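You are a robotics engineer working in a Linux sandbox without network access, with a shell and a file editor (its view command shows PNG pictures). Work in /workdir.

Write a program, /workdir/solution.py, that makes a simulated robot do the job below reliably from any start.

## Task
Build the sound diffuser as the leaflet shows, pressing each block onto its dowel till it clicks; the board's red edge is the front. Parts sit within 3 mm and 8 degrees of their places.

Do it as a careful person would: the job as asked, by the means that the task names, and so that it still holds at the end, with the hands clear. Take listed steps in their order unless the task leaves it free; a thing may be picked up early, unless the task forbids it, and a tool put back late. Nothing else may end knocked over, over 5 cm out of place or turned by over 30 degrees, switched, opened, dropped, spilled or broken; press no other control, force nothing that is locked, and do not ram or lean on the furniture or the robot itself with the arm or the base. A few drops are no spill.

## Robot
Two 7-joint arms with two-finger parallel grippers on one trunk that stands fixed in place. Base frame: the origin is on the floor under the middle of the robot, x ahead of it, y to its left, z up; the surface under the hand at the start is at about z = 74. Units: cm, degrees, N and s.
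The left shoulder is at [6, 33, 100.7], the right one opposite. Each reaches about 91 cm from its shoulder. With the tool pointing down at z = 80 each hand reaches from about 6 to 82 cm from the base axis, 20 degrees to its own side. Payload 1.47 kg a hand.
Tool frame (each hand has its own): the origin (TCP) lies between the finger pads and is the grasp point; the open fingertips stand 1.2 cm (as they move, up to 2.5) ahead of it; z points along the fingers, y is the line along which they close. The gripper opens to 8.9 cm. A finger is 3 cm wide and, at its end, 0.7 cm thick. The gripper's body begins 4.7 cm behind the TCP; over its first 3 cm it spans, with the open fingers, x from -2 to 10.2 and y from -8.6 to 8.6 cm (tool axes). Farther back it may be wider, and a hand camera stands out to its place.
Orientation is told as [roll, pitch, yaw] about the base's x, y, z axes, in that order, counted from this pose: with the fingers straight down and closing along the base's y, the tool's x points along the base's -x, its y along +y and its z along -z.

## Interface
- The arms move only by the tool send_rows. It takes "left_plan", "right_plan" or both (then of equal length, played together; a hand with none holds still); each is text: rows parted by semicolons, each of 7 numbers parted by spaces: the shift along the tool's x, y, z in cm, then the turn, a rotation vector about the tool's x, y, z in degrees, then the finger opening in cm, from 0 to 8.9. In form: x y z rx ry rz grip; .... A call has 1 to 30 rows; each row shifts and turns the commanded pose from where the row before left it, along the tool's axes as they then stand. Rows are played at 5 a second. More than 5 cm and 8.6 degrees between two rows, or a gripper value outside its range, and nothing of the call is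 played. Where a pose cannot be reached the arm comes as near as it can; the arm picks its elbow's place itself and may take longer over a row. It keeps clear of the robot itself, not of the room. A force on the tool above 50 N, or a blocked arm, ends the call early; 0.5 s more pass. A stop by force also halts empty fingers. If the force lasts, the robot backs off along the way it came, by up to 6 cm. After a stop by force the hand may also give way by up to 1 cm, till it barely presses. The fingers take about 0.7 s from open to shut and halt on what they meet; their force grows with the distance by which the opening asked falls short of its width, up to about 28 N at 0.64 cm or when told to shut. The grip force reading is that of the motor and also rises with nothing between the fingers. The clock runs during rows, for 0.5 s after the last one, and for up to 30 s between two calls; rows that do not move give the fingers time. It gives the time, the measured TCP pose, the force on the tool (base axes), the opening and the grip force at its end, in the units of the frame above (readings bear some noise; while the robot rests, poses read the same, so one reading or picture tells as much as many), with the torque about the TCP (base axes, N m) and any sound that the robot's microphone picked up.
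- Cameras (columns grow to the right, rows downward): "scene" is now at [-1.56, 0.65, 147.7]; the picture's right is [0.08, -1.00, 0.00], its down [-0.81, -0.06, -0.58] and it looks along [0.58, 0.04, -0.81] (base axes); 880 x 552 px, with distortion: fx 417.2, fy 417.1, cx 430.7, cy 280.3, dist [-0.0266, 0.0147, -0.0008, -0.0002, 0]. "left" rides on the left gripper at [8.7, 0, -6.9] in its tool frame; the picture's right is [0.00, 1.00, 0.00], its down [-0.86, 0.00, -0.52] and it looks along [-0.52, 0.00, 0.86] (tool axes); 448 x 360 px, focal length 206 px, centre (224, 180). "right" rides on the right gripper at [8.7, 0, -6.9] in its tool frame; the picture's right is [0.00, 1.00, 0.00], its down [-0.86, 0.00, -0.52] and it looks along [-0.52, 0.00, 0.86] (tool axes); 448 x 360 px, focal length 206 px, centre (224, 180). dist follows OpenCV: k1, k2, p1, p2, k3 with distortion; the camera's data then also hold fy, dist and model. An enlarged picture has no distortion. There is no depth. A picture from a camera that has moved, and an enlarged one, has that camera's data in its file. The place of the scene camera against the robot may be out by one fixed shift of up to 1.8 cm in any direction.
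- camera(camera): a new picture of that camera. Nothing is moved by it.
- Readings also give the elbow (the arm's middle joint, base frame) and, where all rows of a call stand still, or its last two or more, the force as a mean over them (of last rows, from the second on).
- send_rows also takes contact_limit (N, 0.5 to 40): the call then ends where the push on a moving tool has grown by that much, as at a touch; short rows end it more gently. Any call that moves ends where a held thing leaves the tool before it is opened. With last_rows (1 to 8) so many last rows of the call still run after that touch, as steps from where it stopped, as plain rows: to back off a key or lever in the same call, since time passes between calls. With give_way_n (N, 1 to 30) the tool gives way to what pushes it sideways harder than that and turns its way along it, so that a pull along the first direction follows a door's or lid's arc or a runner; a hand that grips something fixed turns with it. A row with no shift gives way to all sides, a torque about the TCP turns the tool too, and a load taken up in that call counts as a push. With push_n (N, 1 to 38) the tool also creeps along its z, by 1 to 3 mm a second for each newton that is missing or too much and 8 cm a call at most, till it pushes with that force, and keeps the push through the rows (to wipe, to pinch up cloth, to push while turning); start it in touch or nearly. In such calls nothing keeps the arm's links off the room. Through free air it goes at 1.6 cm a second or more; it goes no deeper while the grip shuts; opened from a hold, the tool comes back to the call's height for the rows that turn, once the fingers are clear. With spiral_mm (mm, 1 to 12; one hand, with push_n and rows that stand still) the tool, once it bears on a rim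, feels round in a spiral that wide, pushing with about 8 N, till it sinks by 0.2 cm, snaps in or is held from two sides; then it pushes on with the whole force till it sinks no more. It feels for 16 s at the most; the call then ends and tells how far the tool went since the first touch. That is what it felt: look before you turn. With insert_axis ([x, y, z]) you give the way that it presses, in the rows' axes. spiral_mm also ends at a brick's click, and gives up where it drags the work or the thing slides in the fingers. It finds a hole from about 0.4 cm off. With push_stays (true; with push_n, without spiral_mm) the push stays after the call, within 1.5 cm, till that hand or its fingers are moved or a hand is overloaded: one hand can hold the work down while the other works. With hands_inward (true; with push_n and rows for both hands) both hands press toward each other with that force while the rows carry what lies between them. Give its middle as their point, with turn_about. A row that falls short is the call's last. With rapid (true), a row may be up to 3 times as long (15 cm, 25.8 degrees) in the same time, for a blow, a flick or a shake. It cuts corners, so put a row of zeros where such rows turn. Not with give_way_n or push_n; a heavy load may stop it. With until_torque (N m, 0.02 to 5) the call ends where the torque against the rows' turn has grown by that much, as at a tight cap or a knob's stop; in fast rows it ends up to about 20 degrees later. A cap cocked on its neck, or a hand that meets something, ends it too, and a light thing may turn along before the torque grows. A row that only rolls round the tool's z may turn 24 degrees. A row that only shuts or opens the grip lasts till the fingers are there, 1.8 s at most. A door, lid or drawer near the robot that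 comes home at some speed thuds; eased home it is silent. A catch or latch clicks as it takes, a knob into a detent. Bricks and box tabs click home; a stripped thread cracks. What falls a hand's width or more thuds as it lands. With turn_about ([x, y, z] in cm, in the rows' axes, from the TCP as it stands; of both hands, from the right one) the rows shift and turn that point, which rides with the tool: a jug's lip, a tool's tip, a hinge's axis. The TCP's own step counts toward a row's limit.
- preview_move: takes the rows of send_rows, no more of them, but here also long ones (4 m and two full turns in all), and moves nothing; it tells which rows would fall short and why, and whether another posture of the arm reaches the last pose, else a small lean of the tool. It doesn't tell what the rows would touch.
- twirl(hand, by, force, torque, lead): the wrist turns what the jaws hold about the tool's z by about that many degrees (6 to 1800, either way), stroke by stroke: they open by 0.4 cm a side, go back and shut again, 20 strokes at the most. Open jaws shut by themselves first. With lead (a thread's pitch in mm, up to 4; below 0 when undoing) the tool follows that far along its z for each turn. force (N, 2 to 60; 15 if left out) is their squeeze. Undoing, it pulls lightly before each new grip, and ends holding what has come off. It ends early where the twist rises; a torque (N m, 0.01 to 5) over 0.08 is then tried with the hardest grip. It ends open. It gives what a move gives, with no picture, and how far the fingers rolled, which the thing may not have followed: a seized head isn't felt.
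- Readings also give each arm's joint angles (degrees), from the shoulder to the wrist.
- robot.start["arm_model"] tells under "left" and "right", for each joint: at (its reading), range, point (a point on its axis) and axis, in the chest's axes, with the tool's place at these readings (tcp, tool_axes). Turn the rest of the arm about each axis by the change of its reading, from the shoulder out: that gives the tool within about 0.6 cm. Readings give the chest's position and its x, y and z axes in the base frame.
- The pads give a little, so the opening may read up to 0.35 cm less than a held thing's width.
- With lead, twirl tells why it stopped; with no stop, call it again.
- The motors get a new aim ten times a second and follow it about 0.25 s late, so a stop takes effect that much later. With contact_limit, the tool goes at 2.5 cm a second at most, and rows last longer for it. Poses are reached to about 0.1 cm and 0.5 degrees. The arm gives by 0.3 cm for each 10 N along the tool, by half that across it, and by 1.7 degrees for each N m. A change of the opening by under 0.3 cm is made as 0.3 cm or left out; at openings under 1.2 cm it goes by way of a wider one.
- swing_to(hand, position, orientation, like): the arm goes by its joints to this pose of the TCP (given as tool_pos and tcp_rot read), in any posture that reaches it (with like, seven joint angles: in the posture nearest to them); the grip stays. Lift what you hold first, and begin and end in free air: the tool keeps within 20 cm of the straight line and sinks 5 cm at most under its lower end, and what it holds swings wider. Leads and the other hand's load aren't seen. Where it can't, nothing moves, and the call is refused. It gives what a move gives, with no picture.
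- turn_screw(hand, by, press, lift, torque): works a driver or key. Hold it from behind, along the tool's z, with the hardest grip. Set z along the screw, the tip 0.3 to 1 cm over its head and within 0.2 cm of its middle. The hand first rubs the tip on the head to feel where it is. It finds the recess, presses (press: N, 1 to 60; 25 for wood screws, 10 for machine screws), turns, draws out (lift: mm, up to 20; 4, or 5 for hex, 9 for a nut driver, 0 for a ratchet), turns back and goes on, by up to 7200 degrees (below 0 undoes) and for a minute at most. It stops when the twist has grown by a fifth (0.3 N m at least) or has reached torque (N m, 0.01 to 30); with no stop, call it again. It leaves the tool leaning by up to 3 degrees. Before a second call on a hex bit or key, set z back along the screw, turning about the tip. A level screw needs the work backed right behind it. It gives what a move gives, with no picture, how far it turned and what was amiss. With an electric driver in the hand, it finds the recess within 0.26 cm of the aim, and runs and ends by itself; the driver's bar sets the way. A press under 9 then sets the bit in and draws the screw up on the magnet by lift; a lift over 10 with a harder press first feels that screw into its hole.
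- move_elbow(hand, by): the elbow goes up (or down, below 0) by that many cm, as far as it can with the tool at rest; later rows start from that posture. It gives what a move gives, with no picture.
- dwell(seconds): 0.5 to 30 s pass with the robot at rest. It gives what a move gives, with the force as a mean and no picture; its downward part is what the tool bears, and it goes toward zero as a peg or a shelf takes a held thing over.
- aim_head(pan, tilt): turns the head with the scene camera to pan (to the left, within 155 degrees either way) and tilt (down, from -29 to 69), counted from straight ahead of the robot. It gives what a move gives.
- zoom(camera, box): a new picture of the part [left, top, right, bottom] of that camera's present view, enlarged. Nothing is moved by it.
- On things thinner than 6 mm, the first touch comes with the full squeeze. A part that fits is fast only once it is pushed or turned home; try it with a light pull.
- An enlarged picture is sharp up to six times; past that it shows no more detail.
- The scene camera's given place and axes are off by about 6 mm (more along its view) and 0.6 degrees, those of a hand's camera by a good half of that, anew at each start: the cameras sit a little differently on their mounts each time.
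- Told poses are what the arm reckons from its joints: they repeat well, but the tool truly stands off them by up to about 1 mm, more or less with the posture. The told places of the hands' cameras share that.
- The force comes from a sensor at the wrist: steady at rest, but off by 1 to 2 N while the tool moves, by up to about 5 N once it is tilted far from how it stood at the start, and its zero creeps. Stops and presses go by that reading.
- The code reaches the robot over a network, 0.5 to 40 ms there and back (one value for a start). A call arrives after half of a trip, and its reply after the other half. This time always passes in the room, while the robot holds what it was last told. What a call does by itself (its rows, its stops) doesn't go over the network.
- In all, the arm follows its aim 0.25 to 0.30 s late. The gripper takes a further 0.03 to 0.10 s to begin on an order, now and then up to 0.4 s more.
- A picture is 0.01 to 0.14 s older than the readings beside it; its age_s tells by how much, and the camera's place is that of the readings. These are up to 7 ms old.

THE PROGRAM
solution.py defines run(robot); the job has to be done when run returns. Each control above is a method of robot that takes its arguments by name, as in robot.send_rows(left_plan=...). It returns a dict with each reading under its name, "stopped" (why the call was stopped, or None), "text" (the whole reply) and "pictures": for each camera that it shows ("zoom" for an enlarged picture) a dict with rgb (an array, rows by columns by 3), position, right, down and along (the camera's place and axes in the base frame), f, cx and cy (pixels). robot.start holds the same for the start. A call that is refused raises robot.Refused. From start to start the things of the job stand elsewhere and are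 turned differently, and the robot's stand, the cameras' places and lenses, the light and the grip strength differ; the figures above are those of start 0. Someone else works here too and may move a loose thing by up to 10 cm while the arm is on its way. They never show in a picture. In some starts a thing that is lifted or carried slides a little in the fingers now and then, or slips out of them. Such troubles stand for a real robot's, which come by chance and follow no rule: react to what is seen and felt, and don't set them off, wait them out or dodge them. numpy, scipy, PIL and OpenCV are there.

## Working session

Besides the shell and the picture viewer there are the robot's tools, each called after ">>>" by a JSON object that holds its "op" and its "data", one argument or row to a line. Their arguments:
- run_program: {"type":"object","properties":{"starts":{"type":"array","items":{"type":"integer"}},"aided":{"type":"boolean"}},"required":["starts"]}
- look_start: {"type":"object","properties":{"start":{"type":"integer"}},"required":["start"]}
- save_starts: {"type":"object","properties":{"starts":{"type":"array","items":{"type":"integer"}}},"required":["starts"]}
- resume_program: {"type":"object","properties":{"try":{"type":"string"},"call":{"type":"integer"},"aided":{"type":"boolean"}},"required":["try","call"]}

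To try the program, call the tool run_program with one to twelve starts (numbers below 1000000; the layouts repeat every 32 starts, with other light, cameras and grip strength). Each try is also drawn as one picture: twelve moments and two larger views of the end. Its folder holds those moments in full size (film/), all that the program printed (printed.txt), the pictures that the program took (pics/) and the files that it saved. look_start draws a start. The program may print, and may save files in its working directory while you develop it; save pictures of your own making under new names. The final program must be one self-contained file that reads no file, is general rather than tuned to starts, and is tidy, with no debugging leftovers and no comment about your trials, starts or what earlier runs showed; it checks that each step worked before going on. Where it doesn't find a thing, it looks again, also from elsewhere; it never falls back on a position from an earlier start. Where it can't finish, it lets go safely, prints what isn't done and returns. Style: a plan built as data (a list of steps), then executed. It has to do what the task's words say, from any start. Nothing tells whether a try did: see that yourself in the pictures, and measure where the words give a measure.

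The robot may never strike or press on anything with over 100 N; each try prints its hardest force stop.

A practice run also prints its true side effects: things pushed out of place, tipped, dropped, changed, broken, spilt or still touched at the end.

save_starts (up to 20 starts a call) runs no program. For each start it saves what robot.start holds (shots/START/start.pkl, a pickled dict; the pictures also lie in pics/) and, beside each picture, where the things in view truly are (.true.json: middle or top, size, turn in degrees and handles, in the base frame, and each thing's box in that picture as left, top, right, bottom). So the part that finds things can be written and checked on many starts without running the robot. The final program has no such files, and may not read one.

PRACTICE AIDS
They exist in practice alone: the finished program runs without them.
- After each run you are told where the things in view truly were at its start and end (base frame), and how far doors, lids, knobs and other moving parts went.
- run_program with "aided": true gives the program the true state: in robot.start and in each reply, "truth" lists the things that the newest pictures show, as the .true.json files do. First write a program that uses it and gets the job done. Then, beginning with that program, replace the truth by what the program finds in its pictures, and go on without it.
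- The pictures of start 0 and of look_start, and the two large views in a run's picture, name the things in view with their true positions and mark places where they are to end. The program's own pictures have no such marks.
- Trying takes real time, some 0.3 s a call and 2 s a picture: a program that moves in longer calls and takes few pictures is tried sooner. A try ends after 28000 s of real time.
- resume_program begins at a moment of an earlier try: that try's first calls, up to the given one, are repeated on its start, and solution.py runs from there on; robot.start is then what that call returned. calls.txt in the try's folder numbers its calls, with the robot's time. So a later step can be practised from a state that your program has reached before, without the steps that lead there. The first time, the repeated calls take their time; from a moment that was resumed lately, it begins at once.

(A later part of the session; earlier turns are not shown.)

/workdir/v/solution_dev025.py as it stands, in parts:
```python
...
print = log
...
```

>>> {"op": "run_program", "data": {
  "starts": [1000,1001,1002,1003,1004,1005]
}}

```text
start 1000: the program ran to its end; ended at 1593 s after 1211 calls; force stops 0; side effects: none; picture: runs/026_start1000/film.png
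truly, at the start (base frame, cm): diffuser board middle [45.2, -2.4, 75.5], turned -76.0 degrees; cream diffuser block middle [71.2, 22.1, 75.2], turned -111.0 degrees; cream diffuser block middle [65.8, 29.5, 75.2], turned -79.0 degrees; cream diffuser block middle [40.6, 32.7, 75.2], turned -161.0 degrees; cream diffuser block middle [58.7, 27.9, 75.2], turned 29.0 degrees; cream diffuser block middle [59.5, 19.0, 75.2], turned 116.0 degrees; orange diffuser block middle [71.0, -15.2, 76.0], turned 147.0 degrees; orange diffuser block middle [62.9, -10.9, 76.0], turned -84.0 degrees; orange diffuser block middle [63.3, -33.5, 76.0], turned -19.0 degrees; orange diffuser block middle [43.7, -27.3, 76.0], turned 76.0 degrees; teal diffuser block middle [63.9, 3.7, 76.0], turned -155.0 degrees; teal diffuser block middle [66.8, 59.7, 76.0], turned -76.0 degrees; teal diffuser block middle [69.2, 14.0, 76.0], turned 31.0 degrees; teal diffuser block middle [63.3, 37.7, 76.0], turned -96.0 degrees; teal diffuser block middle [49.8, 49.1, 76.0], turned 73.0 degrees; blue diffuser block middle [43.6, 18.3, 76.0], turned -71.0 degrees
truly, at the end (base frame, cm): diffuser board middle [44.2, -2.4, 75.5], turned -77.0 degrees; cream diffuser block middle [44.1, -11.0, 77.1], turned -167.0 degrees; cream diffuser block middle [36.2, 4.3, 77.1], turned -167.0 degrees; cream diffuser block middle [49.3, 3.1, 77.1], turned -167.0 degrees; cream diffuser block middle [38.1, -3.8, 77.1], turned 14.0 degrees; cream diffuser block middle [47.2, -5.9, 77.1], turned 104.0 degrees; orange diffuser block middle [41.2, 1.2, 78.3], turned 14.0 degrees; orange diffuser block middle [51.2, -5.0, 78.3], turned 104.0 degrees; orange diffuser block middle [44.3, 6.2, 78.3], turned 104.0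 degrees; orange diffuser block middle [39.1, -7.9, 78.3], turned -166.0 degrees; teal diffuser block middle [40.1, -11.9, 79.6], turned 104.0 degrees; teal diffuser block middle [42.2, -2.9, 79.6], turned 13.0 degrees; teal diffuser block middle [37.2, 0.2, 79.6], turned -166.0 degrees; teal diffuser block middle [48.3, 7.2, 79.6], turned 13.0 degrees; teal diffuser block middle [52.2, -9.0, 79.6], turned -167.0 degrees; blue diffuser block middle [43.2, -6.9, 80.8], turned 103.0 degrees

start 1001: the program ran to its end; ended at 1964 s after 1455 calls; force stops 0; side effects: none; picture: runs/026_start1001/film.png
truly, at the start (base frame, cm): diffuser board middle [62.5, 0.0, 75.5], turned -90.0 degrees; cream diffuser block middle [52.3, 16.1, 75.2], turned -2.0 degrees; cream diffuser block middle [44.7, 50.0, 75.2], turned 90.0 degrees; cream diffuser block middle [52.0, 31.3, 75.2], turned 99.0 degrees; cream diffuser block middle [73.2, 35.5, 75.2], turned -92.0 degrees; cream diffuser block middle [64.3, 28.6, 75.2], turned -48.0 degrees; orange diffuser block middle [43.2, -16.1, 76.0], turned 75.0 degrees; orange diffuser block middle [62.0, -26.0, 76.0], turned 69.0 degrees; orange diffuser block middle [53.0, -19.7, 76.0], turned -123.0 degrees; orange diffuser block middle [65.8, -54.0, 76.0], turned 155.0 degrees; teal diffuser block middle [70.6, 16.3, 76.0], turned 1.0 degrees; teal diffuser block middle [76.9, 26.6, 76.0], turned -133.0 degrees; teal diffuser block middle [64.9, 43.2, 76.0], turned -74.0 degrees; teal diffuser block middle [36.2, 19.2, 76.0], turned -78.0 degrees; teal diffuser block middle [63.1, 52.0, 76.0], turned -169.0 degrees; blue diffuser block middle [72.6, -29.9, 76.0], turned -118.0 degrees
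truly, at the end (base frame, cm): diffuser board middle [62.3, 0.2, 75.5], turned -90.0 degrees; cream diffuser block middle [64.4, -4.0, 77.1], turned 1.0 degrees; cream diffuser block middle [56.1, 0.1, 77.1], turned 90.0 degrees; cream diffuser block middle [68.5, 4.4, 77.1], turned 89.0 degrees; cream diffuser block middle [56.0, 8.5, 77.1], turned -90.0 degrees; cream diffuser block middle [60.3, -8.2, 77.1], turned -90.0 degrees; orange diffuser block middle [68.6, -3.9, 78.3], turned -180.0 degrees; orange diffuser block middle [60.2, 4.3, 78.3], turned 90.0 degrees; orange diffuser block middle [64.4, 8.5, 78.3], turned 90.0 degrees; orange diffuser block middle [56.1, -4.0, 78.3], turned 90.0 degrees; teal diffuser block middle [56.1, 4.3, 79.6], turned -90.0 degrees; teal diffuser block middle [68.6, -8.1, 79.6], turned 90.0 degrees; teal diffuser block middle [56.1, -8.2, 79.6], turned 90.0 degrees; teal diffuser block middle [68.5, 8.5, 79.6], turned 90.0 degrees; teal diffuser block middle [60.2, 0.2, 79.6], turned 180.0 degrees; blue diffuser block middle [64.4, 4.3, 80.8], turned 89.0 degrees
Trouble with 'press on the orange block in column 4, row 1 from the front': the orange block is not square between the fingers.
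Trouble with 'press on the teal block in column 5, row 4 from the front': the teal block's hole is at its other end.
Trouble with 'press on the teal block in column 5, row 4 from the front': stopped (left hand): the held thing left the tool; the commanded pose is now the measured one.
Trouble with 'press on the teal block in column 5, row 1 from the front': stopped (left hand): the held thing left the tool; the commanded pose is now the measured one.
Trouble with 'press on the blue block in column 2, row 3 from the front': the fingers met something on the way to the blue block.
Trouble with 'press on the blue block in column 4, row 2 from the front': the blue block's hole is at its other end.
Trouble with 'press on the blue block in column 1, row 2 from the front': the blue block's hole is at its other end.
Trouble with 'press on the blue block in column 1, row 2 from the front': stopped (right hand): the held thing left the tool; the commanded pose is now the measured one.

start 1002: the program ran to its end; ended at 1557 s after 1210 calls; force stops 0; side effects: none; picture: runs/026_start1002/film.png
truly, at the start (base frame, cm): diffuser board middle [62.5, -10.0, 75.5], turned 179.0 degrees; cream diffuser block middle [67.8, 7.0, 75.2], turned -128.0 degrees; cream diffuser block middle [46.7, 7.1, 75.2], turned 94.0 degrees; cream diffuser block middle [63.3, 18.7, 75.2], turned 174.0 degrees; cream diffuser block middle [53.0, 16.3, 75.2], turned -91.0 degrees; cream diffuser block middle [46.1, -0.4, 75.2], turned -127.0 degrees; orange diffuser block middle [39.8, -21.3, 76.0], turned -130.0 degrees; orange diffuser block middle [44.5, -9.1, 76.0], turned -115.0 degrees; orange diffuser block middle [67.5, -41.2, 76.0], turned -31.0 degrees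; orange diffuser block middle [42.4, -44.5, 76.0], turned 120.0 degrees; teal diffuser block middle [45.0, 25.7, 76.0], turned -53.0 degrees; teal diffuser block middle [32.4, 2.3, 76.0], turned 157.0 degrees; teal diffuser block middle [47.6, 40.2, 76.0], turned -84.0 degrees; teal diffuser block middle [71.4, 16.6, 76.0], turned -85.0 degrees; teal diffuser block middle [60.2, 31.0, 76.0], turned -147.0 degrees; blue diffuser block middle [63.1, -51.8, 76.0], turned 102.0 degrees
truly, at the end (base frame, cm): diffuser board middle [61.7, -9.9, 75.5], turned 179.0 degrees; cream diffuser block middle [57.5, -11.8, 77.1], turned -91.0 degrees; cream diffuser block middle [65.7, -16.2, 77.1], turned -1.0 degrees; cream diffuser block middle [61.8, -3.6, 77.1], turned 178.0 degrees; cream diffuser block middle [53.4, -7.6, 77.1], turned -91.0 degrees; orange diffuser block middle [65.9, -7.9, 78.3], turned -1.0 degrees; orange diffuser block middle [57.6, -3.5, 78.3], turned -2.0 degrees; orange diffuser block middle [57.4, -16.0, 78.3], turned 180.0 degrees; orange diffuser block middle [69.9, -12.1, 78.3], turned 179.0 degrees; teal diffuser block middle [53.5, -3.4, 79.6], turned 178.0 degrees; teal diffuser block middle [53.2, -15.9, 79.6], turned 179.0 degrees; teal diffuser block middle [69.9, -16.3, 79.6], turned 89.0 degrees; teal diffuser block middle [61.7, -7.8, 79.6], turned 88.0 degrees; teal diffuser block middle [66.0, -3.7, 79.6], turned -1.0 degrees; blue diffuser block middle [57.6, -7.7, 80.8], turned -1.0 degrees; blue diffuser block middle [65.8, -12.0, 80.8], turned 179.0 degrees
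Trouble with 'press on the orange block in column 2, row 2 from the front': the orange block's hole is at its other end.
Trouble with 'press on the orange block in column 2, row 2 from the front': the orange block's hole is at its other end.
Trouble with 'press on the teal block in column 1, row 4 from the front': the teal block's hole is at its other end.

start 1003: the program ran to its end; ended at 1588 s after 1194 calls; force stops 0; side effects: none; picture: runs/026_start1003/film.png
truly, at the start (base frame, cm): diffuser board middle [71.8, 9.3, 75.5], turned -88.0 degrees; cream diffuser block middle [66.2, 51.1, 75.2], turned -42.0 degrees; cream diffuser block middle [78.8, 44.2, 75.2], turned 152.0 degrees; cream diffuser block middle [80.4, 31.6, 75.2], turned 102.0 degrees; cream diffuser block middle [68.8, 31.1, 75.2], turned -63.0 degrees; cream diffuser block middle [61.6, 28.8, 75.2], turned -104.0 degrees; orange diffuser block middle [56.0, 3.4, 76.5], turned -92.0 degrees; orange diffuser block middle [54.3, 10.8, 76.0], turned 167.0 degrees; orange diffuser block middle [64.3, -23.1, 76.0], turned 39.0 degrees; orange diffuser block middle [78.0, -27.4, 76.0], turned -29.0 degrees; teal diffuser block middle [43.5, 40.2, 76.0], turned -86.0 degrees; teal diffuser block middle [50.9, 23.8, 76.0], turned 45.0 degrees; teal diffuser block middle [57.5, 56.3, 76.0], turned -165.0 degrees; teal diffuser block middle [62.9, 42.3, 76.0], turned -130.0 degrees; teal diffuser block middle [66.3, 65.7, 76.0], turned -124.0 degrees; blue diffuser block middle [44.4, -3.7, 76.0], turned -177.0 degrees
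truly, at the end (base frame, cm): diffuser board middle [71.2, 9.8, 75.5], turned -89.0 degrees; cream diffuser block middle [65.0, 9.7, 77.1], turned 2.0 degrees; cream diffuser block middle [64.9, 18.0, 77.1], turned -179.0 degrees; cream diffuser block middle [73.4, 5.7, 77.1], turned -89.0 degrees; cream diffuser block middle [77.4, 14.1, 77.1], turned -89.0 degrees; orange diffuser block middle [77.6, 5.7, 78.3], turned -179.0 degrees; orange diffuser block middle [73.2, 18.2, 78.3], turned -89.0 degrees; orange diffuser block middle [69.1, 13.9, 78.3], turned -179.0 degrees; orange diffuser block middle [65.1, 5.5, 78.3], turned -179.0 degrees; teal diffuser block middle [77.6, 1.6, 79.6], turned -179.0 degrees; teal diffuser block middle [77.3, 18.2, 79.6], turned -88.0 degrees; teal diffuser block middle [69.2, 9.8, 79.6], turned -178.0 degrees; teal diffuser block middle [65.1, 1.4, 79.6], turned -179.0 degrees; teal diffuser block middle [64.9, 13.9, 79.6], turned 1.0 degrees; blue diffuser block middle [77.5, 9.9, 80.8], turned -179.0 degrees; blue diffuser block middle [73.5, 1.5, 80.8], turned 91.0 degrees
Trouble with 'press on the teal block in column 1, row 4 from the front': the fingers missed the teal block.
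Trouble with 'press on the blue block in column 1, row 2 from the front': the blue block's hole is at its other end.

start 1004: the program ran to its end; ended at 1689 s after 1308 calls; force stops 1, the hardest at 50 N; side effects: none; picture: runs/026_start1004/film.png
truly, at the start (base frame, cm): diffuser board middle [65.7, -6.7, 75.5], turned -87.0 degrees; cream diffuser block middle [67.4, 52.0, 75.2], turned -125.0 degrees; cream diffuser block middle [58.0, 34.4, 75.2], turned 92.0 degrees; cream diffuser block middle [58.2, 24.8, 75.2], turned -72.0 degrees; cream diffuser block middle [44.6, 15.6, 75.2], turned -107.0 degrees; cream diffuser block middle [46.0, 8.2, 75.2], turned 87.0 degrees; orange diffuser block middle [50.7, 0.8, 76.0], turned 70.0 degrees; orange diffuser block middle [49.9, -37.6, 76.0], turned 104.0 degrees; orange diffuser block middle [56.8, -39.2, 76.0], turned -91.0 degrees; teal diffuser block middle [47.9, -9.2, 76.0], turned -4.0 degrees; teal diffuser block middle [60.7, 13.5, 76.0], turned 54.0 degrees; teal diffuser block middle [67.4, 31.7, 76.0], turned -75.0 degrees; teal diffuser block middle [42.4, 40.5, 76.0], turned 60.0 degrees; teal diffuser block middle [75.6, 17.1, 76.0], turned 172.0 degrees; blue diffuser block middle [61.6, -31.6, 76.0], turned -170.0 degrees; blue diffuser block middle [73.5, -30.7, 76.0], turned -2.0 degrees
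truly, at the end (base frame, cm): diffuser board middle [65.2, -7.0, 75.5], turned -87.0 degrees; cream diffuser block middle [58.5, 1.0, 77.1], turned -177.0 degrees; cream diffuser block middle [63.6, -15.4, 77.1], turned 93.0 degrees; cream diffuser block middle [59.0, -7.3, 77.1], turned -87.0 degrees; cream diffuser block middle [67.5, -11.0, 77.1], turned 93.0 degrees; orange diffuser block middle [62.9, -3.0, 78.3], turned -87.0 degrees; orange diffuser block middle [66.9, 1.4, 78.3], turned 3.0 degrees; orange diffuser block middle [71.7, -10.8, 78.3], turned -177.0 degrees; orange diffuser block middle [59.2, -11.5, 78.3], turned 94.0 degrees; teal diffuser block middle [58.8, -3.2, 79.6], turned -177.0 degrees; teal diffuser block middle [71.0, 1.7, 79.6], turned -87.0 degrees; teal diffuser block middle [63.2, -7.1, 79.6], turned 3.0 degrees; teal diffuser block middle [71.9, -15.0, 79.6], turned -177.0 degrees; teal diffuser block middle [59.5, -15.7, 79.6], turned 93.0 degrees; blue diffuser block middle [62.7, 1.2, 80.8], turned -177.0 degrees; blue diffuser block middle [63.4, -11.3, 80.8], turned -87.0 degrees
Trouble with 'press on the orange block in column 2, row 2 from the front': the orange block is not square between the fingers.
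Trouble with 'press on the blue block in column 4, row 2 from the front': the blue block's hole is at its other end.
Trouble with 'press on the blue block in column 1, row 2 from the front': stopped (right hand): the held thing left the tool; the commanded pose is now the measured one.

start 1005: the program ran to its end; ended at 1642 s after 1226 calls; force stops 0; side effects: none; picture: runs/026_start1005/film.png
truly, at the start (base frame, cm): diffuser board middle [65.5, -13.0, 75.5], turned -7.0 degrees; cream diffuser block middle [69.8, 11.2, 75.2], turned -121.0 degrees; cream diffuser block middle [36.7, 30.0, 75.2], turned -37.0 degrees; cream diffuser block middle [46.2, 17.6, 75.2], turned -43.0 degrees; cream diffuser block middle [55.7, 25.5, 75.2], turned 88.0 degrees; cream diffuser block middle [62.3, 10.8, 75.2], turned -49.0 degrees; orange diffuser block middle [43.6, -8.0, 76.0], turned 71.0 degrees; orange diffuser block middle [55.4, -32.1, 76.0], turned -94.0 degrees; orange diffuser block middle [74.0, -45.1, 76.0], turned 71.0 degrees; orange diffuser block middle [45.2, -40.9, 76.0], turned 98.0 degrees; teal diffuser block middle [46.1, 7.0, 76.0], turned -80.0 degrees; teal diffuser block middle [44.7, 28.7, 76.0], turned -111.0 degrees; teal diffuser block middle [64.3, 48.5, 76.0], turned -92.0 degrees; teal diffuser block middle [67.5, 22.3, 76.0], turned -24.0 degrees; teal diffuser block middle [55.7, 40.2, 76.0], turned 129.0 degrees; blue diffuser block middle [76.7, -36.0, 76.0], turned 11.0 degrees
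truly, at the end (base frame, cm): diffuser board middle [65.1, -13.2, 75.5], turned -8.0 degrees; cream diffuser block middle [56.0, -18.2, 77.1], turned -98.0 degrees; cream diffuser block middle [64.2, -19.3, 77.1], turned -99.0 degrees; cream diffuser block middle [73.1, -16.4, 77.1], turned -98.0 degrees; cream diffuser block middle [61.9, -6.4, 77.1], turned 82.0 degrees; cream diffuser block middle [69.5, -11.7, 77.1], turned -98.0 degrees; orange diffuser block middle [68.3, -19.9, 78.3], turned -98.0 degrees; orange diffuser block middle [70.1, -7.6, 78.3], turned 172.0 degrees; orange diffuser block middle [57.2, -9.9, 78.3], turned 82.0 degrees; orange diffuser block middle [60.7, -14.6, 78.3], turned 82.0 degrees; teal diffuser block middle [74.2, -8.2, 79.6], turned -98.0 degrees; teal diffuser block middle [57.8, -5.8, 79.6], turned 172.0 degrees; teal diffuser block middle [64.8, -15.2, 79.6], turned -8.0 degrees; teal diffuser block middle [60.1, -18.7, 79.6], turned 171.0 degrees; teal diffuser block middle [72.5, -20.5, 79.6], turned -98.0 degrees; blue diffuser block middle [56.6, -14.0, 80.8], turned -98.0 degrees
Trouble with 'press on the teal block in column 5, row 4 from the front': the teal block has shifted too far in the fingers.
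```

```bash
cd /workdir; ls runs/026_start1000 runs/026_start1000/film; ls runs/026_start1000/pics | tail -6; python -c "
import cv2;print(cv2.imread('runs/026_start1000/film.png').shape)"
```

```text
runs/026_start1000:
calls.txt
film
film.png
pics
printed.txt
solution.py

runs/026_start1000/film:
00_0s.png
01_49s.png
02_129s.png
03_240s.png
04_408s.png
05_542s.png
06_753s.png
07_1009s.png
08_1183s.png
09_1287s.png
10_1481s.png
11_1593s.png
983_zoom.json
983_zoom.png
986_zoom.json
986_zoom.png
995_zoom.json
995_zoom.png
(1000, 1280, 3)
```

View /workdir/runs/026_start1000/film.png

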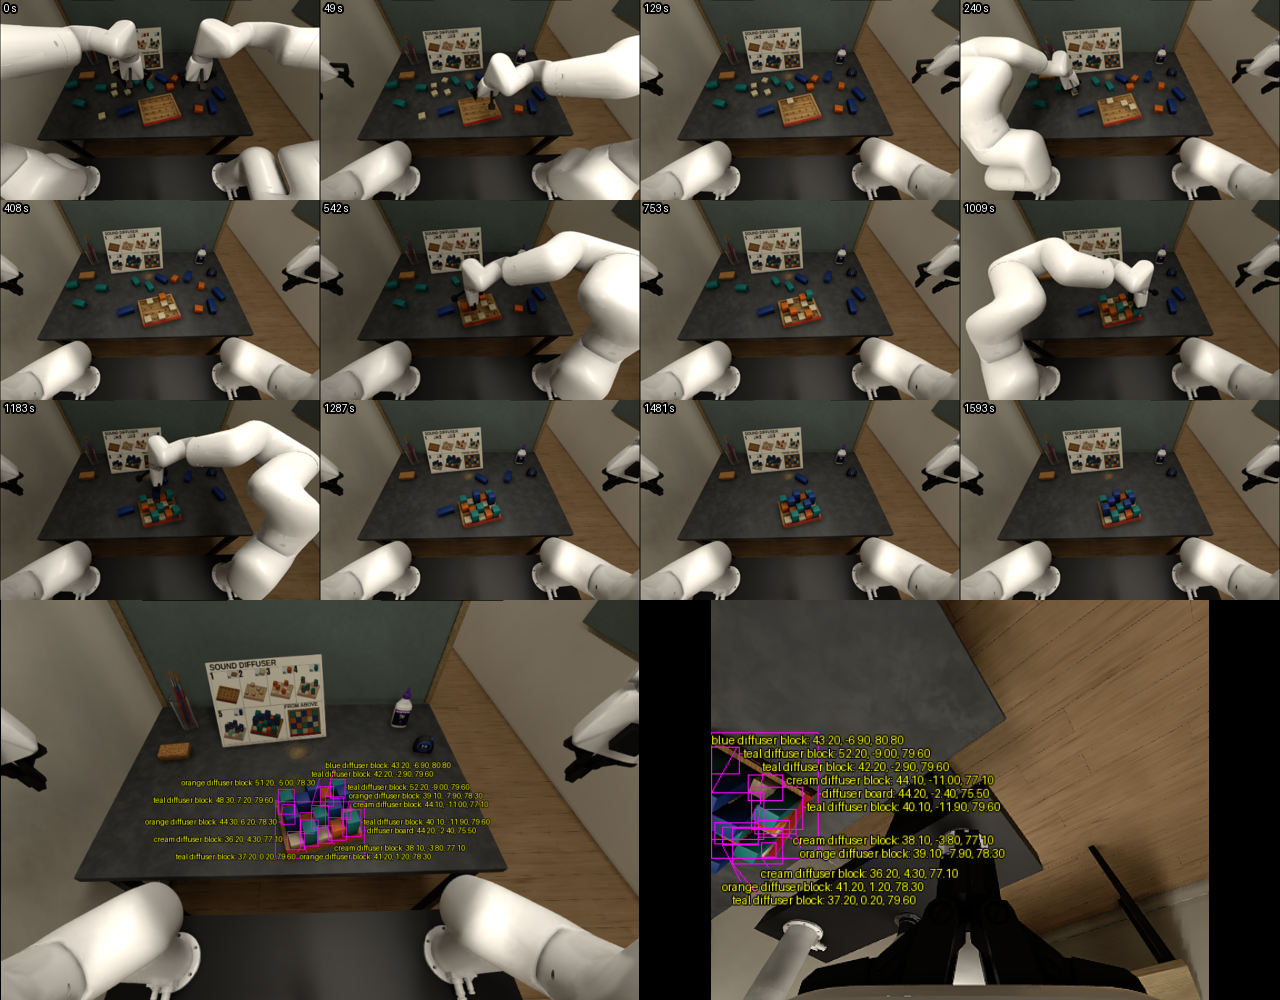

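```bash
cd /workdir; cat > dev/ends.py <<'EOF'
import sys,glob,cv2,numpy as np
ims=[]
for run in sorted(glob.glob('runs/'+sys.argv[1])):
    f=max(glob.glob(run+'/pics/*.png'),key=lambda f:int(f.split('/')[-1].split('_')[0]))
    im=cv2.imread(f);im=np.clip(255*(im/255.)**0.7,0,255).astype(np.uint8);im=cv2.resize(im,(600,376),interpolation=cv2.INTER_AREA)
    cv2.putText(im,run.split('start')[1],(6,24),0,0.8,(255,255,255),2);ims.append(im)
ims+=[ims[0]*0]*(-len(ims)%3)
cv2.imwrite('v/m.png',np.vstack([np.hstack(ims[k:k+3]) for k in range(0,len(ims),3)]))
EOF
python dev/ends.py '026*'; cat runs/026_start1004/printed.txt; grep -n -i "stop" runs/026_start1004/calls.txt | head
```

```text
Trouble with 'press on the orange block in column 2, row 2 from the front': the orange block is not square between the fingers.
Trouble with 'press on the blue block in column 4, row 2 from the front': the blue block's hole is at its other end.
Trouble with 'press on the blue block in column 1, row 2 from the front': stopped (right hand): the held thing left the tool; the commanded pose is now the measured one.
```

View /workdir/v/m.png

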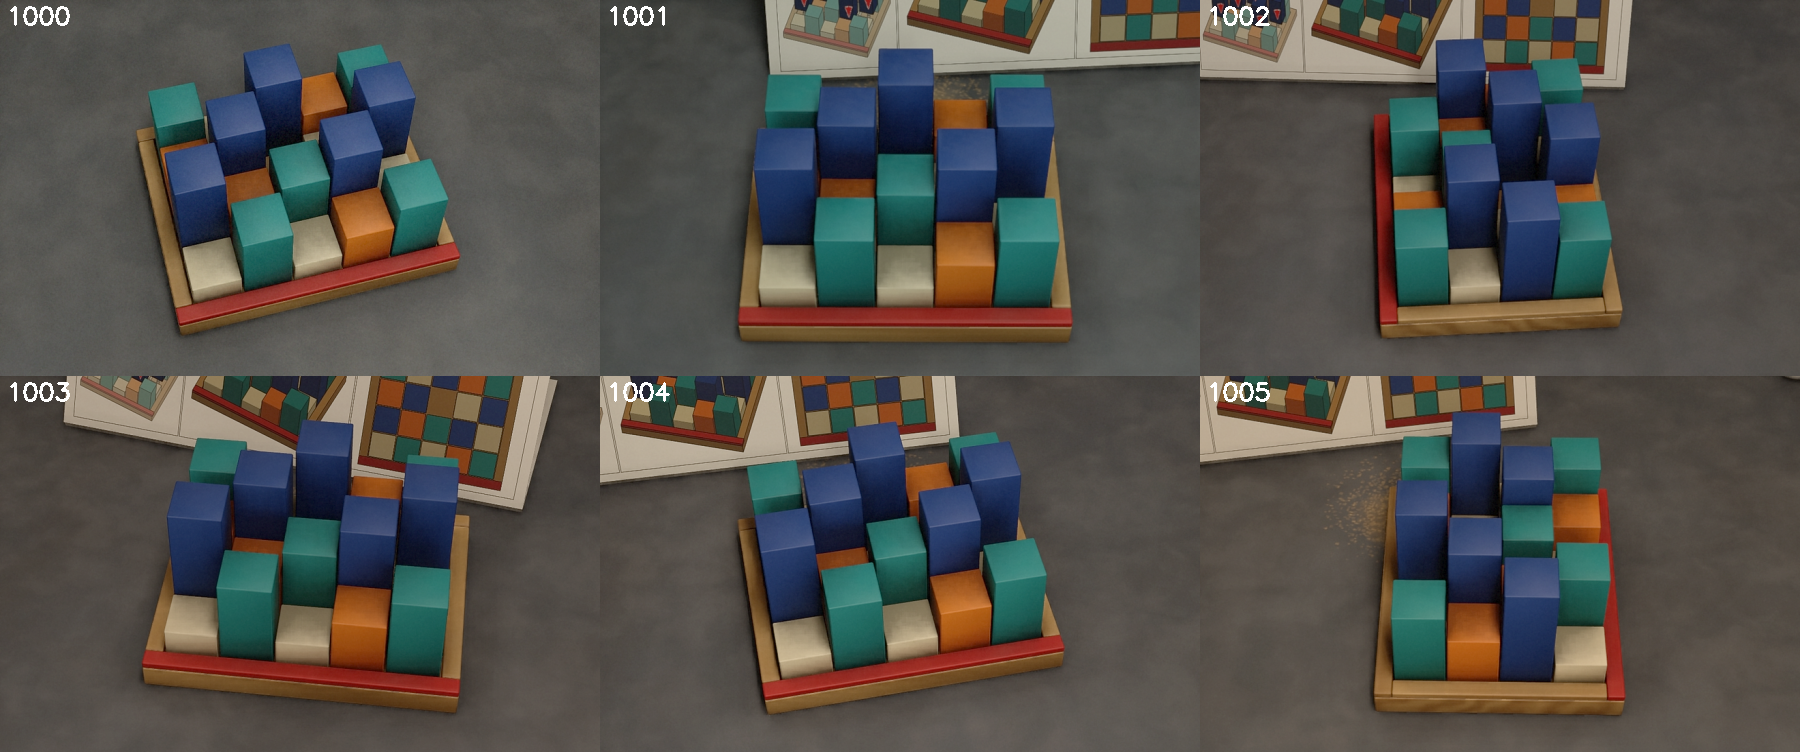

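>>> {"op": "run_program", "data": {
  "starts": [1006,1007,1008,1009,1010,1011]
}}

```text
start 1006: the program ran to its end; ended at 1775 s after 1332 calls; force stops 0; side effects: none; picture: runs/027_start1006/film.png
truly, at the start (base frame, cm): diffuser board middle [66.6, -7.5, 75.5], turned -83.0 degrees; cream diffuser block middle [51.7, 28.8, 75.2], turned -93.0 degrees; cream diffuser block middle [64.1, 10.7, 75.2], turned -110.0 degrees; cream diffuser block middle [56.9, 14.7, 75.2], turned 39.0 degrees; cream diffuser block middle [71.6, 16.0, 75.2], turned -163.0 degrees; cream diffuser block middle [42.5, 5.2, 75.2], turned -69.0 degrees; orange diffuser block middle [55.6, -38.4, 76.0], turned -62.0 degrees; orange diffuser block middle [51.6, -50.0, 76.0], turned 115.0 degrees; orange diffuser block middle [69.5, -29.3, 76.0], turned 129.0 degrees; orange diffuser block middle [45.3, -26.6, 76.0], turned 8.0 degrees; teal diffuser block middle [45.1, -9.8, 76.0], turned -61.0 degrees; teal diffuser block middle [63.7, 32.8, 76.0], turned -173.0 degrees; teal diffuser block middle [37.8, 23.7, 76.0], turned 167.0 degrees; teal diffuser block middle [63.1, 25.4, 76.0], turned -178.0 degrees; teal diffuser block middle [51.0, 43.2, 76.0], turned -61.0 degrees; blue diffuser block middle [59.1, -27.7, 76.0], turned 100.0 degrees
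truly, at the end (base frame, cm): diffuser board middle [66.1, -7.2, 75.5], turned -83.0 degrees; cream diffuser block middle [59.9, -7.9, 77.1], turned -83.0 degrees; cream diffuser block middle [65.0, -15.7, 77.1], turned -173.0 degrees; cream diffuser block middle [68.7, -11.0, 77.1], turned 7.0 degrees; cream diffuser block middle [59.0, 0.4, 77.1], turned -174.0 degrees; orange diffuser block middle [67.2, 1.3, 78.3], turned 97.0 degrees; orange diffuser block middle [72.8, -10.6, 78.3], turned -173.0 degrees; orange diffuser block middle [63.6, -3.3, 78.3], turned -174.0 degrees; orange diffuser block middle [60.4, -12.0, 78.3], turned -83.0 degrees; teal diffuser block middle [73.3, -14.7, 79.6], turned 97.0 degrees; teal diffuser block middle [60.9, -16.1, 79.6], turned 97.0 degrees; teal diffuser block middle [59.5, -3.7, 79.6], turned -174.0 degrees; teal diffuser block middle [64.1, -7.4, 79.6], turned 96.0 degrees; teal diffuser block middle [71.4, 1.8, 79.6], turned 96.0 degrees; blue diffuser block middle [63.1, 0.9, 80.8], turned -83.0 degrees; blue diffuser block middle [69.2, -15.2, 80.8], turned 96.0 degrees
Trouble with 'press on the teal block in column 2, row 1 from the front': stopped (left hand): the held thing left the tool; the commanded pose is now the measured one.
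Trouble with 'press on the blue block in column 5, row 3 from the front': the blue block has shifted too far in the fingers.
Trouble with 'press on the blue block in column 5, row 3 from the front': the blue block's hole is at its other end.
Trouble with 'press on the blue block in column 5, row 3 from the front': stopped (right hand): the held thing left the tool; the commanded pose is now the measured one.
Trouble with 'press on the blue block in column 2, row 3 from the front': the blue block's hole is at its other end.
Trouble with 'press on the blue block in column 2, row 3 from the front': the blue block's hole is at its other end.

start 1007: the program ran to its end; ended at 1540 s after 1199 calls; force stops 0; side effects: none; picture: runs/027_start1007/film.png
truly, at the start (base frame, cm): diffuser board middle [63.7, 5.5, 75.5], turned -91.0 degrees; cream diffuser block middle [80.5, 40.0, 75.2], turned 37.0 degrees; cream diffuser block middle [43.7, 41.7, 75.2], turned -174.0 degrees; cream diffuser block middle [73.2, 22.6, 75.2], turned 27.0 degrees; cream diffuser block middle [67.3, 50.9, 75.2], turned 81.0 degrees; cream diffuser block middle [61.5, 22.7, 75.2], turned 83.0 degrees; orange diffuser block middle [71.6, -12.7, 76.0], turned 6.0 degrees; orange diffuser block middle [40.6, -28.2, 76.0], turned -2.0 degrees; orange diffuser block middle [52.3, -42.3, 76.0], turned 80.0 degrees; orange diffuser block middle [42.3, -17.7, 76.0], turned 31.0 degrees; teal diffuser block middle [48.8, 28.6, 76.0], turned 34.0 degrees; teal diffuser block middle [55.7, 37.2, 76.0], turned 95.0 degrees; teal diffuser block middle [43.3, 14.3, 76.0], turned -165.0 degrees; teal diffuser block middle [63.1, 40.0, 76.0], turned 131.0 degrees; teal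 diffuser block middle [46.8, 52.9, 76.0], turned 146.0 degrees; blue diffuser block middle [43.4, 0.1, 76.0], turned -82.0 degrees
truly, at the end (base frame, cm): diffuser board middle [63.1, 5.6, 75.5], turned -89.0 degrees; cream diffuser block middle [56.8, 5.6, 77.1], turned 91.0 degrees; cream diffuser block middle [61.1, -2.7, 77.1], turned 2.0 degrees; cream diffuser block middle [56.7, 13.9, 77.1], turned 1.0 degrees; cream diffuser block middle [69.3, 9.9, 77.1], turned 90.0 degrees; orange diffuser block middle [56.9, 1.4, 78.3], turned 1.0 degrees; orange diffuser block middle [69.4, 1.6, 78.3], turned -179.0 degrees; orange diffuser block middle [65.0, 14.0, 78.3], turned 1.0 degrees; orange diffuser block middle [60.9, 9.8, 78.3], turned -89.0 degrees; teal diffuser block middle [61.0, 5.6, 79.6], turned -179.0 degrees; teal diffuser block middle [56.8, 9.7, 79.6], turned -179.0 degrees; teal diffuser block middle [69.2, 14.1, 79.6], turned 91.0 degrees; teal diffuser block middle [56.9, -2.8, 79.6], turned -89.0 degrees; teal diffuser block middle [69.4, -2.6, 79.6], turned -89.0 degrees; blue diffuser block middle [60.9, 13.9, 80.8], turned 1.0 degrees; blue diffuser block middle [61.1, 1.5, 80.8], turned 0.0 degrees
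Trouble with 'press on the blue block in column 3, row 4 from the front': the blue block's hole is at its other end.

start 1008: the program ran to its end; ended at 1535 s after 1172 calls; force stops 0; side effects: none; picture: runs/027_start1008/film.png
truly, at the start (base frame, cm): diffuser board middle [69.1, 0.4, 75.5], turned -92.0 degrees; cream diffuser block middle [58.8, 45.1, 75.2], turned 104.0 degrees; cream diffuser block middle [53.5, 53.4, 75.2], turned -55.0 degrees; cream diffuser block middle [54.1, 6.5, 75.2], turned -30.0 degrees; cream diffuser block middle [72.5, 21.1, 75.2], turned -110.0 degrees; cream diffuser block middle [68.6, 35.5, 75.2], turned -172.0 degrees; orange diffuser block middle [47.2, -35.5, 76.0], turned -41.0 degrees; orange diffuser block middle [60.3, -31.7, 76.0], turned 117.0 degrees; orange diffuser block middle [58.4, -17.6, 76.0], turned 88.0 degrees; orange diffuser block middle [67.7, -41.7, 76.0], turned -84.0 degrees; teal diffuser block middle [45.6, 18.1, 76.0], turned 153.0 degrees; teal diffuser block middle [45.4, 7.3, 76.0], turned -19.0 degrees; teal diffuser block middle [35.8, 36.9, 76.0], turned -131.0 degrees; teal diffuser block middle [55.7, 31.7, 76.0], turned -88.0 degrees; teal diffuser block middle [62.0, 21.8, 76.0], turned 57.0 degrees; blue diffuser block middle [50.2, -14.6, 76.0], turned -118.0 degrees
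truly, at the end (base frame, cm): diffuser board middle [68.7, 0.4, 75.5], turned -92.0 degrees; cream diffuser block middle [66.3, -7.9, 77.1], turned 88.0 degrees; cream diffuser block middle [62.7, 8.9, 77.1], turned -92.0 degrees; cream diffuser block middle [75.0, 4.3, 77.1], turned -92.0 degrees; cream diffuser block middle [62.4, 0.6, 77.1], turned 178.0 degrees; orange diffuser block middle [74.8, -4.0, 78.3], turned 178.0 degrees; orange diffuser block middle [66.7, 4.6, 78.3], turned -92.0 degrees; orange diffuser block middle [71.0, 8.6, 78.3], turned -2.0 degrees; orange diffuser block middle [62.3, -3.6, 78.3], turned 88.0 degrees; teal diffuser block middle [66.6, 0.4, 79.6], turned -92.0 degrees; teal diffuser block middle [74.6, -8.2, 79.6], turned 179.0 degrees; teal diffuser block middle [75.2, 8.5, 79.6], turned 88.0 degrees; teal diffuser block middle [62.6, 4.7, 79.6], turned -2.0 degrees; teal diffuser block middle [62.2, -7.8, 79.6], turned -91.0 degrees; blue diffuser block middle [66.5, -3.7, 80.8], turned -92.0 degrees; blue diffuser block middle [66.9, 8.7, 80.8], turned 178.0 degrees
Trouble with 'press on the cream block in column 5, row 2 from the front': the fingers missed the cream block.
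Trouble with 'press on the blue block in column 5, row 3 from the front': the blue block's hole is at its other end.

start 1009: the program ran to its end; ended at 1571 s after 1241 calls; force stops 0; side effects: none; picture: runs/027_start1009/film.png
truly, at the start (base frame, cm): diffuser board middle [64.4, 8.0, 75.5], turned -90.0 degrees; cream diffuser block middle [53.4, 50.0, 75.2], turned -7.0 degrees; cream diffuser block middle [68.6, 50.1, 75.2], turned -129.0 degrees; cream diffuser block middle [61.8, 33.7, 75.2], turned 86.0 degrees; cream diffuser block middle [74.9, 33.3, 75.2], turned 91.0 degrees; cream diffuser block middle [45.8, 6.4, 75.2], turned -101.0 degrees; orange diffuser block middle [57.1, -25.6, 76.0], turned 115.0 degrees; orange diffuser block middle [48.7, -29.2, 76.0], turned -80.0 degrees; orange diffuser block middle [35.1, -8.7, 76.0], turned 67.0 degrees; orange diffuser block middle [63.9, -34.3, 76.0], turned 173.0 degrees; teal diffuser block middle [58.1, 27.0, 76.0], turned -174.0 degrees; teal diffuser block middle [35.9, 17.3, 76.0], turned 2.0 degrees; teal diffuser block middle [67.2, 59.9, 76.0], turned -71.0 degrees; teal diffuser block middle [44.0, 14.9, 76.0], turned 145.0 degrees; teal diffuser block middle [58.5, 42.3, 76.0], turned 32.0 degrees; blue diffuser block middle [47.0, -3.1, 76.0], turned 67.0 degrees
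truly, at the end (base frame, cm): diffuser board middle [64.4, 7.5, 75.5], turned -90.0 degrees; cream diffuser block middle [66.5, 3.3, 77.1], turned 0.0 degrees; cream diffuser block middle [58.1, 7.5, 77.1], turned 179.0 degrees; cream diffuser block middle [62.3, -0.8, 77.1], turned 90.0 degrees; cream diffuser block middle [58.2, 15.8, 77.1], turned 90.0 degrees; cream diffuser block middle [70.6, 11.6, 77.1], turned -90.0 degrees; orange diffuser block middle [62.3, 11.6, 78.3], turned 0.0 degrees; orange diffuser block middle [66.5, 15.8, 78.3], turned -91.0 degrees; orange diffuser block middle [70.6, 3.3, 78.3], turned -180.0 degrees; orange diffuser block middle [58.1, 3.3, 78.3], turned -90.0 degrees; teal diffuser block middle [62.3, 7.5, 79.6], turned 180.0 degrees; teal diffuser block middle [70.6, 15.8, 79.6], turned -180.0 degrees; teal diffuser block middle [58.1, -0.8, 79.6], turned 89.0 degrees; teal diffuser block middle [70.6, -0.9, 79.6], turned 1.0 degrees; teal diffuser block middle [58.2, 11.6, 79.6], turned 179.0 degrees; blue diffuser block middle [70.6, 7.5, 80.8], turned -90.0 degrees
Trouble with 'press on the teal block in column 3, row 2 from the front': stopped (left hand): the held thing left the tool; the commanded pose is now the measured one.
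Trouble with 'press on the teal block in column 2, row 1 from the front': stopped (left hand): the held thing left the tool; the commanded pose is now the measured one.
Trouble with 'press on the blue block in column 3, row 4 from the front': stopped (left hand): the held thing left the tool; the commanded pose is now the measured one.

start 1010: the program ran to its end; ended at 1613 s after 1230 calls; force stops 0; side effects: none; picture: runs/027_start1010/film.png
truly, at the start (base frame, cm): diffuser board middle [62.1, -5.9, 75.5], turned 93.0 degrees; cream diffuser block middle [45.2, 27.8, 75.2], turned 48.0 degrees; cream diffuser block middle [62.3, 11.7, 75.2], turned 177.0 degrees; cream diffuser block middle [49.7, 43.9, 75.2], turned 142.0 degrees; cream diffuser block middle [33.6, 30.6, 75.2], turned 157.0 degrees; cream diffuser block middle [45.8, 6.9, 75.2], turned -39.0 degrees; orange diffuser block middle [42.4, -2.0, 76.0], turned 141.0 degrees; orange diffuser block middle [44.9, -43.5, 76.0], turned -33.0 degrees; orange diffuser block middle [65.0, -42.7, 76.0], turned 172.0 degrees; orange diffuser block middle [48.1, -54.7, 76.0], turned 157.0 degrees; teal diffuser block middle [32.6, 11.0, 76.0], turned -165.0 degrees; teal diffuser block middle [50.5, 16.7, 76.0], turned -85.0 degrees; teal diffuser block middle [74.1, 12.7, 76.0], turned -149.0 degrees; teal diffuser block middle [60.4, 22.0, 76.0], turned -42.0 degrees; teal diffuser block middle [52.4, 32.5, 76.0], turned -89.0 degrees; blue diffuser block middle [61.7, -31.5, 76.0], turned 172.0 degrees
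truly, at the end (base frame, cm): diffuser board middle [61.7, -5.0, 75.5], turned 92.0 degrees; cream diffuser block middle [63.4, 3.3, 77.1], turned 92.0 degrees; cream diffuser block middle [55.6, -9.4, 77.1], turned 92.0 degrees; cream diffuser block middle [59.4, -1.0, 77.1], turned 92.0 degrees; cream diffuser block middle [68.2, -13.1, 77.1], turned 92.0 degrees; orange diffuser block middle [67.7, -0.7, 78.3], turned -88.0 degrees; orange diffuser block middle [63.9, -9.1, 78.3], turned -178.0 degrees; orange diffuser block middle [55.3, -1.1, 78.3], turned -178.0 degrees; orange diffuser block middle [59.9, -13.4, 78.3], turned 2.0 degrees; teal diffuser block middle [55.7, -13.6, 79.6], turned 2.0 degrees; teal diffuser block middle [68.0, -9.0, 79.6], turned -178.0 degrees; teal diffuser block middle [55.1, 3.0, 79.6], turned 92.0 degrees; teal diffuser block middle [63.7, -5.0, 79.6], turned 92.0 degrees; teal diffuser block middle [67.6, 3.5, 79.6], turned 92.0 degrees; blue diffuser block middle [59.7, -9.3, 80.8], turned -178.0 degrees; blue diffuser block middle [64.0, -13.3, 80.8], turned -178.0 degrees
Trouble with 'press on the cream block in column 2, row 4 from the front': the fingers met something on the way to the cream block.
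Trouble with 'press on the blue block in column 1, row 2 from the front': the blue block has shifted too far in the fingers.
Trouble with 'press on the blue block in column 4, row 2 from the front': the blue block has shifted too far in the fingers.

start 1011: the program ran to its end; ended at 2002 s after 1483 calls; force stops 0; side effects: none; picture: runs/027_start1011/film.png
truly, at the start (base frame, cm): diffuser board middle [64.4, 5.1, 75.5], turned 78.0 degrees; cream diffuser block middle [59.0, 45.0, 75.2], turned 97.0 degrees; cream diffuser block middle [65.5, 36.3, 75.2], turned 162.0 degrees; cream diffuser block middle [37.5, 6.9, 75.2], turned -41.0 degrees; cream diffuser block middle [60.4, 29.7, 75.2], turned -80.0 degrees; cream diffuser block middle [34.0, 20.4, 75.2], turned 175.0 degrees; orange diffuser block middle [43.5, -28.5, 76.0], turned 38.0 degrees; orange diffuser block middle [34.1, -35.4, 76.0], turned -33.0 degrees; orange diffuser block middle [67.2, -36.6, 76.0], turned 12.0 degrees; orange diffuser block middle [74.9, -17.7, 76.0], turned 100.0 degrees; teal diffuser block middle [50.3, 28.7, 76.0], turned -92.0 degrees; teal diffuser block middle [35.6, 46.8, 76.0], turned -38.0 degrees; teal diffuser block middle [47.0, 48.5, 76.0], turned 99.0 degrees; teal diffuser block middle [70.5, 25.8, 76.0], turned -65.0 degrees; teal diffuser block middle [42.5, 23.7, 76.0], turned -127.0 degrees; blue diffuser block middle [39.9, -18.2, 76.0], turned 111.0 degrees
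truly, at the end (base frame, cm): diffuser board middle [63.8, 6.2, 75.5], turned 78.0 degrees; cream diffuser block middle [69.9, 4.9, 77.1], turned 77.0 degrees; cream diffuser block middle [62.6, 10.7, 77.1], turned 168.0 degrees; cream diffuser block middle [67.5, 13.9, 77.1], turned -13.0 degrees; cream diffuser block middle [56.8, 3.4, 77.1], turned 168.0 degrees; cream diffuser block middle [68.1, -3.2, 77.1], turned 169.0 degrees; orange diffuser block middle [64.9, 1.7, 78.3], turned -102.0 degrees; orange diffuser block middle [70.7, 9.0, 78.3], turned -102.0 degrees; orange diffuser block middle [60.0, -1.5, 78.3], turned -102.0 degrees; orange diffuser block middle [58.5, 11.6, 78.3], turned -102.0 degrees; teal diffuser block middle [69.0, 0.8, 79.6], turned 78.0 degrees; teal diffuser block middle [65.8, 5.8, 79.6], turned -12.0 degrees; teal diffuser block middle [59.4, 15.7, 79.6], turned -13.0 degrees; teal diffuser block middle [55.9, -0.6, 79.6], turned 169.0 degrees; teal diffuser block middle [71.6, 13.0, 79.6], turned 167.0 degrees; blue diffuser block middle [66.7, 9.8, 80.8], turned -102.0 degrees
Trouble with 'press on the orange block in column 4, row 4 from the front': stopped in row 5 (right hand): the held thing left the tool; the commanded pose is now the measured one.
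Trouble with 'press on the teal block in column 5, row 1 from the front': the teal block's hole is at its other end.
Trouble with 'press on the teal block in column 5, row 1 from the front': stopped (left hand): the held thing left the tool; the commanded pose is now the measured one.
Trouble with 'press on the teal block in column 2, row 1 from the front': stopped (left hand): the held thing left the tool; the commanded pose is now the measured one.
Trouble with 'press on the teal block in column 3, row 2 from the front': stopped (left hand): the held thing left the tool; the commanded pose is now the measured one.
Trouble with 'press on the teal block in column 3, row 2 from the front': stopped (left hand): the held thing left the tool; the commanded pose is now the measured one.
Trouble with 'press on the teal block in column 1, row 4 from the front': stopped (left hand): the held thing left the tool; the commanded pose is now the measured one.
Trouble with 'press on the blue block in column 1, row 2 from the front': stopped (right hand): the held thing left the tool; the commanded pose is now the measured one.
Trouble with 'press on the blue block in column 1, row 2 from the front': the blue block's hole is at its other end.
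```

```bash
cd /workdir; md5sum solution.py v/final_a.py runs/02[67]_*/solution.py | awk '{print $1}' | sort | uniq -c
python dev/ends.py '027*'
python - <<'EOF'
import glob,cv2,numpy as np
ims=[]
for run in sorted(glob.glob('runs/02[67]_*')):
    im=cv2.imread(sorted(glob.glob(run+'/film/*.png'))[-1]);h,w=im.shape[:2]
    im=np.clip(255*(im/255.)**0.7,0,255).astype(np.uint8);im=cv2.resize(im,(600,376),interpolation=cv2.INTER_AREA)
    cv2.putText(im,run.split('start')[1],(260,366),0,0.8,(0,255,255),2);ims.append(im)
cv2.imwrite('v/m2.png',np.vstack([np.hstack(ims[k:k+3]) for k in range(0,12,3)]))
EOF
for r in runs/02[67]_*; do echo $r left_tool=$(grep -c "left the tool" $r/printed.txt) notsquare=$(grep -c "not square" $r/printed.txt) shifted=$(grep -c "shifted too far" $r/printed.txt) met=$(grep -c "met something" $r/printed.txt) missed=$(grep -c "missed the" $r/printed.txt) hole=$(grep -c "other end" $r/printed.txt) notdone=$(grep -c "Not done" $r/printed.txt) all=$(wc -l < $r/printed.txt); done
```

```text
     14 1e28bd8cf160d90798ed066468ab711e
runs/026_start1000 left_tool=0 notsquare=0 shifted=0 met=0 missed=0 hole=0 notdone=0 all=0
runs/026_start1001 left_tool=3 notsquare=1 shifted=0 met=1 missed=0 hole=3 notdone=0 all=8
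runs/026_start1002 left_tool=0 notsquare=0 shifted=0 met=0 missed=0 hole=3 notdone=0 all=3
runs/026_start1003 left_tool=0 notsquare=0 shifted=0 met=0 missed=1 hole=1 notdone=0 all=2
runs/026_start1004 left_tool=1 notsquare=1 shifted=0 met=0 missed=0 hole=1 notdone=0 all=3
runs/026_start1005 left_tool=0 notsquare=0 shifted=1 met=0 missed=0 hole=0 notdone=0 all=1
runs/027_start1006 left_tool=2 notsquare=0 shifted=1 met=0 missed=0 hole=3 notdone=0 all=6
runs/027_start1007 left_tool=0 notsquare=0 shifted=0 met=0 missed=0 hole=1 notdone=0 all=1
runs/027_start1008 left_tool=0 notsquare=0 shifted=0 met=0 missed=1 hole=1 notdone=0 all=2
runs/027_start1009 left_tool=3 notsquare=0 shifted=0 met=0 missed=0 hole=0 notdone=0 all=3
runs/027_start1010 left_tool=0 notsquare=0 shifted=2 met=1 missed=0 hole=0 notdone=0 all=3
runs/027_start1011 left_tool=7 notsquare=0 shifted=0 met=0 missed=0 hole=2 notdone=0 all=9
```

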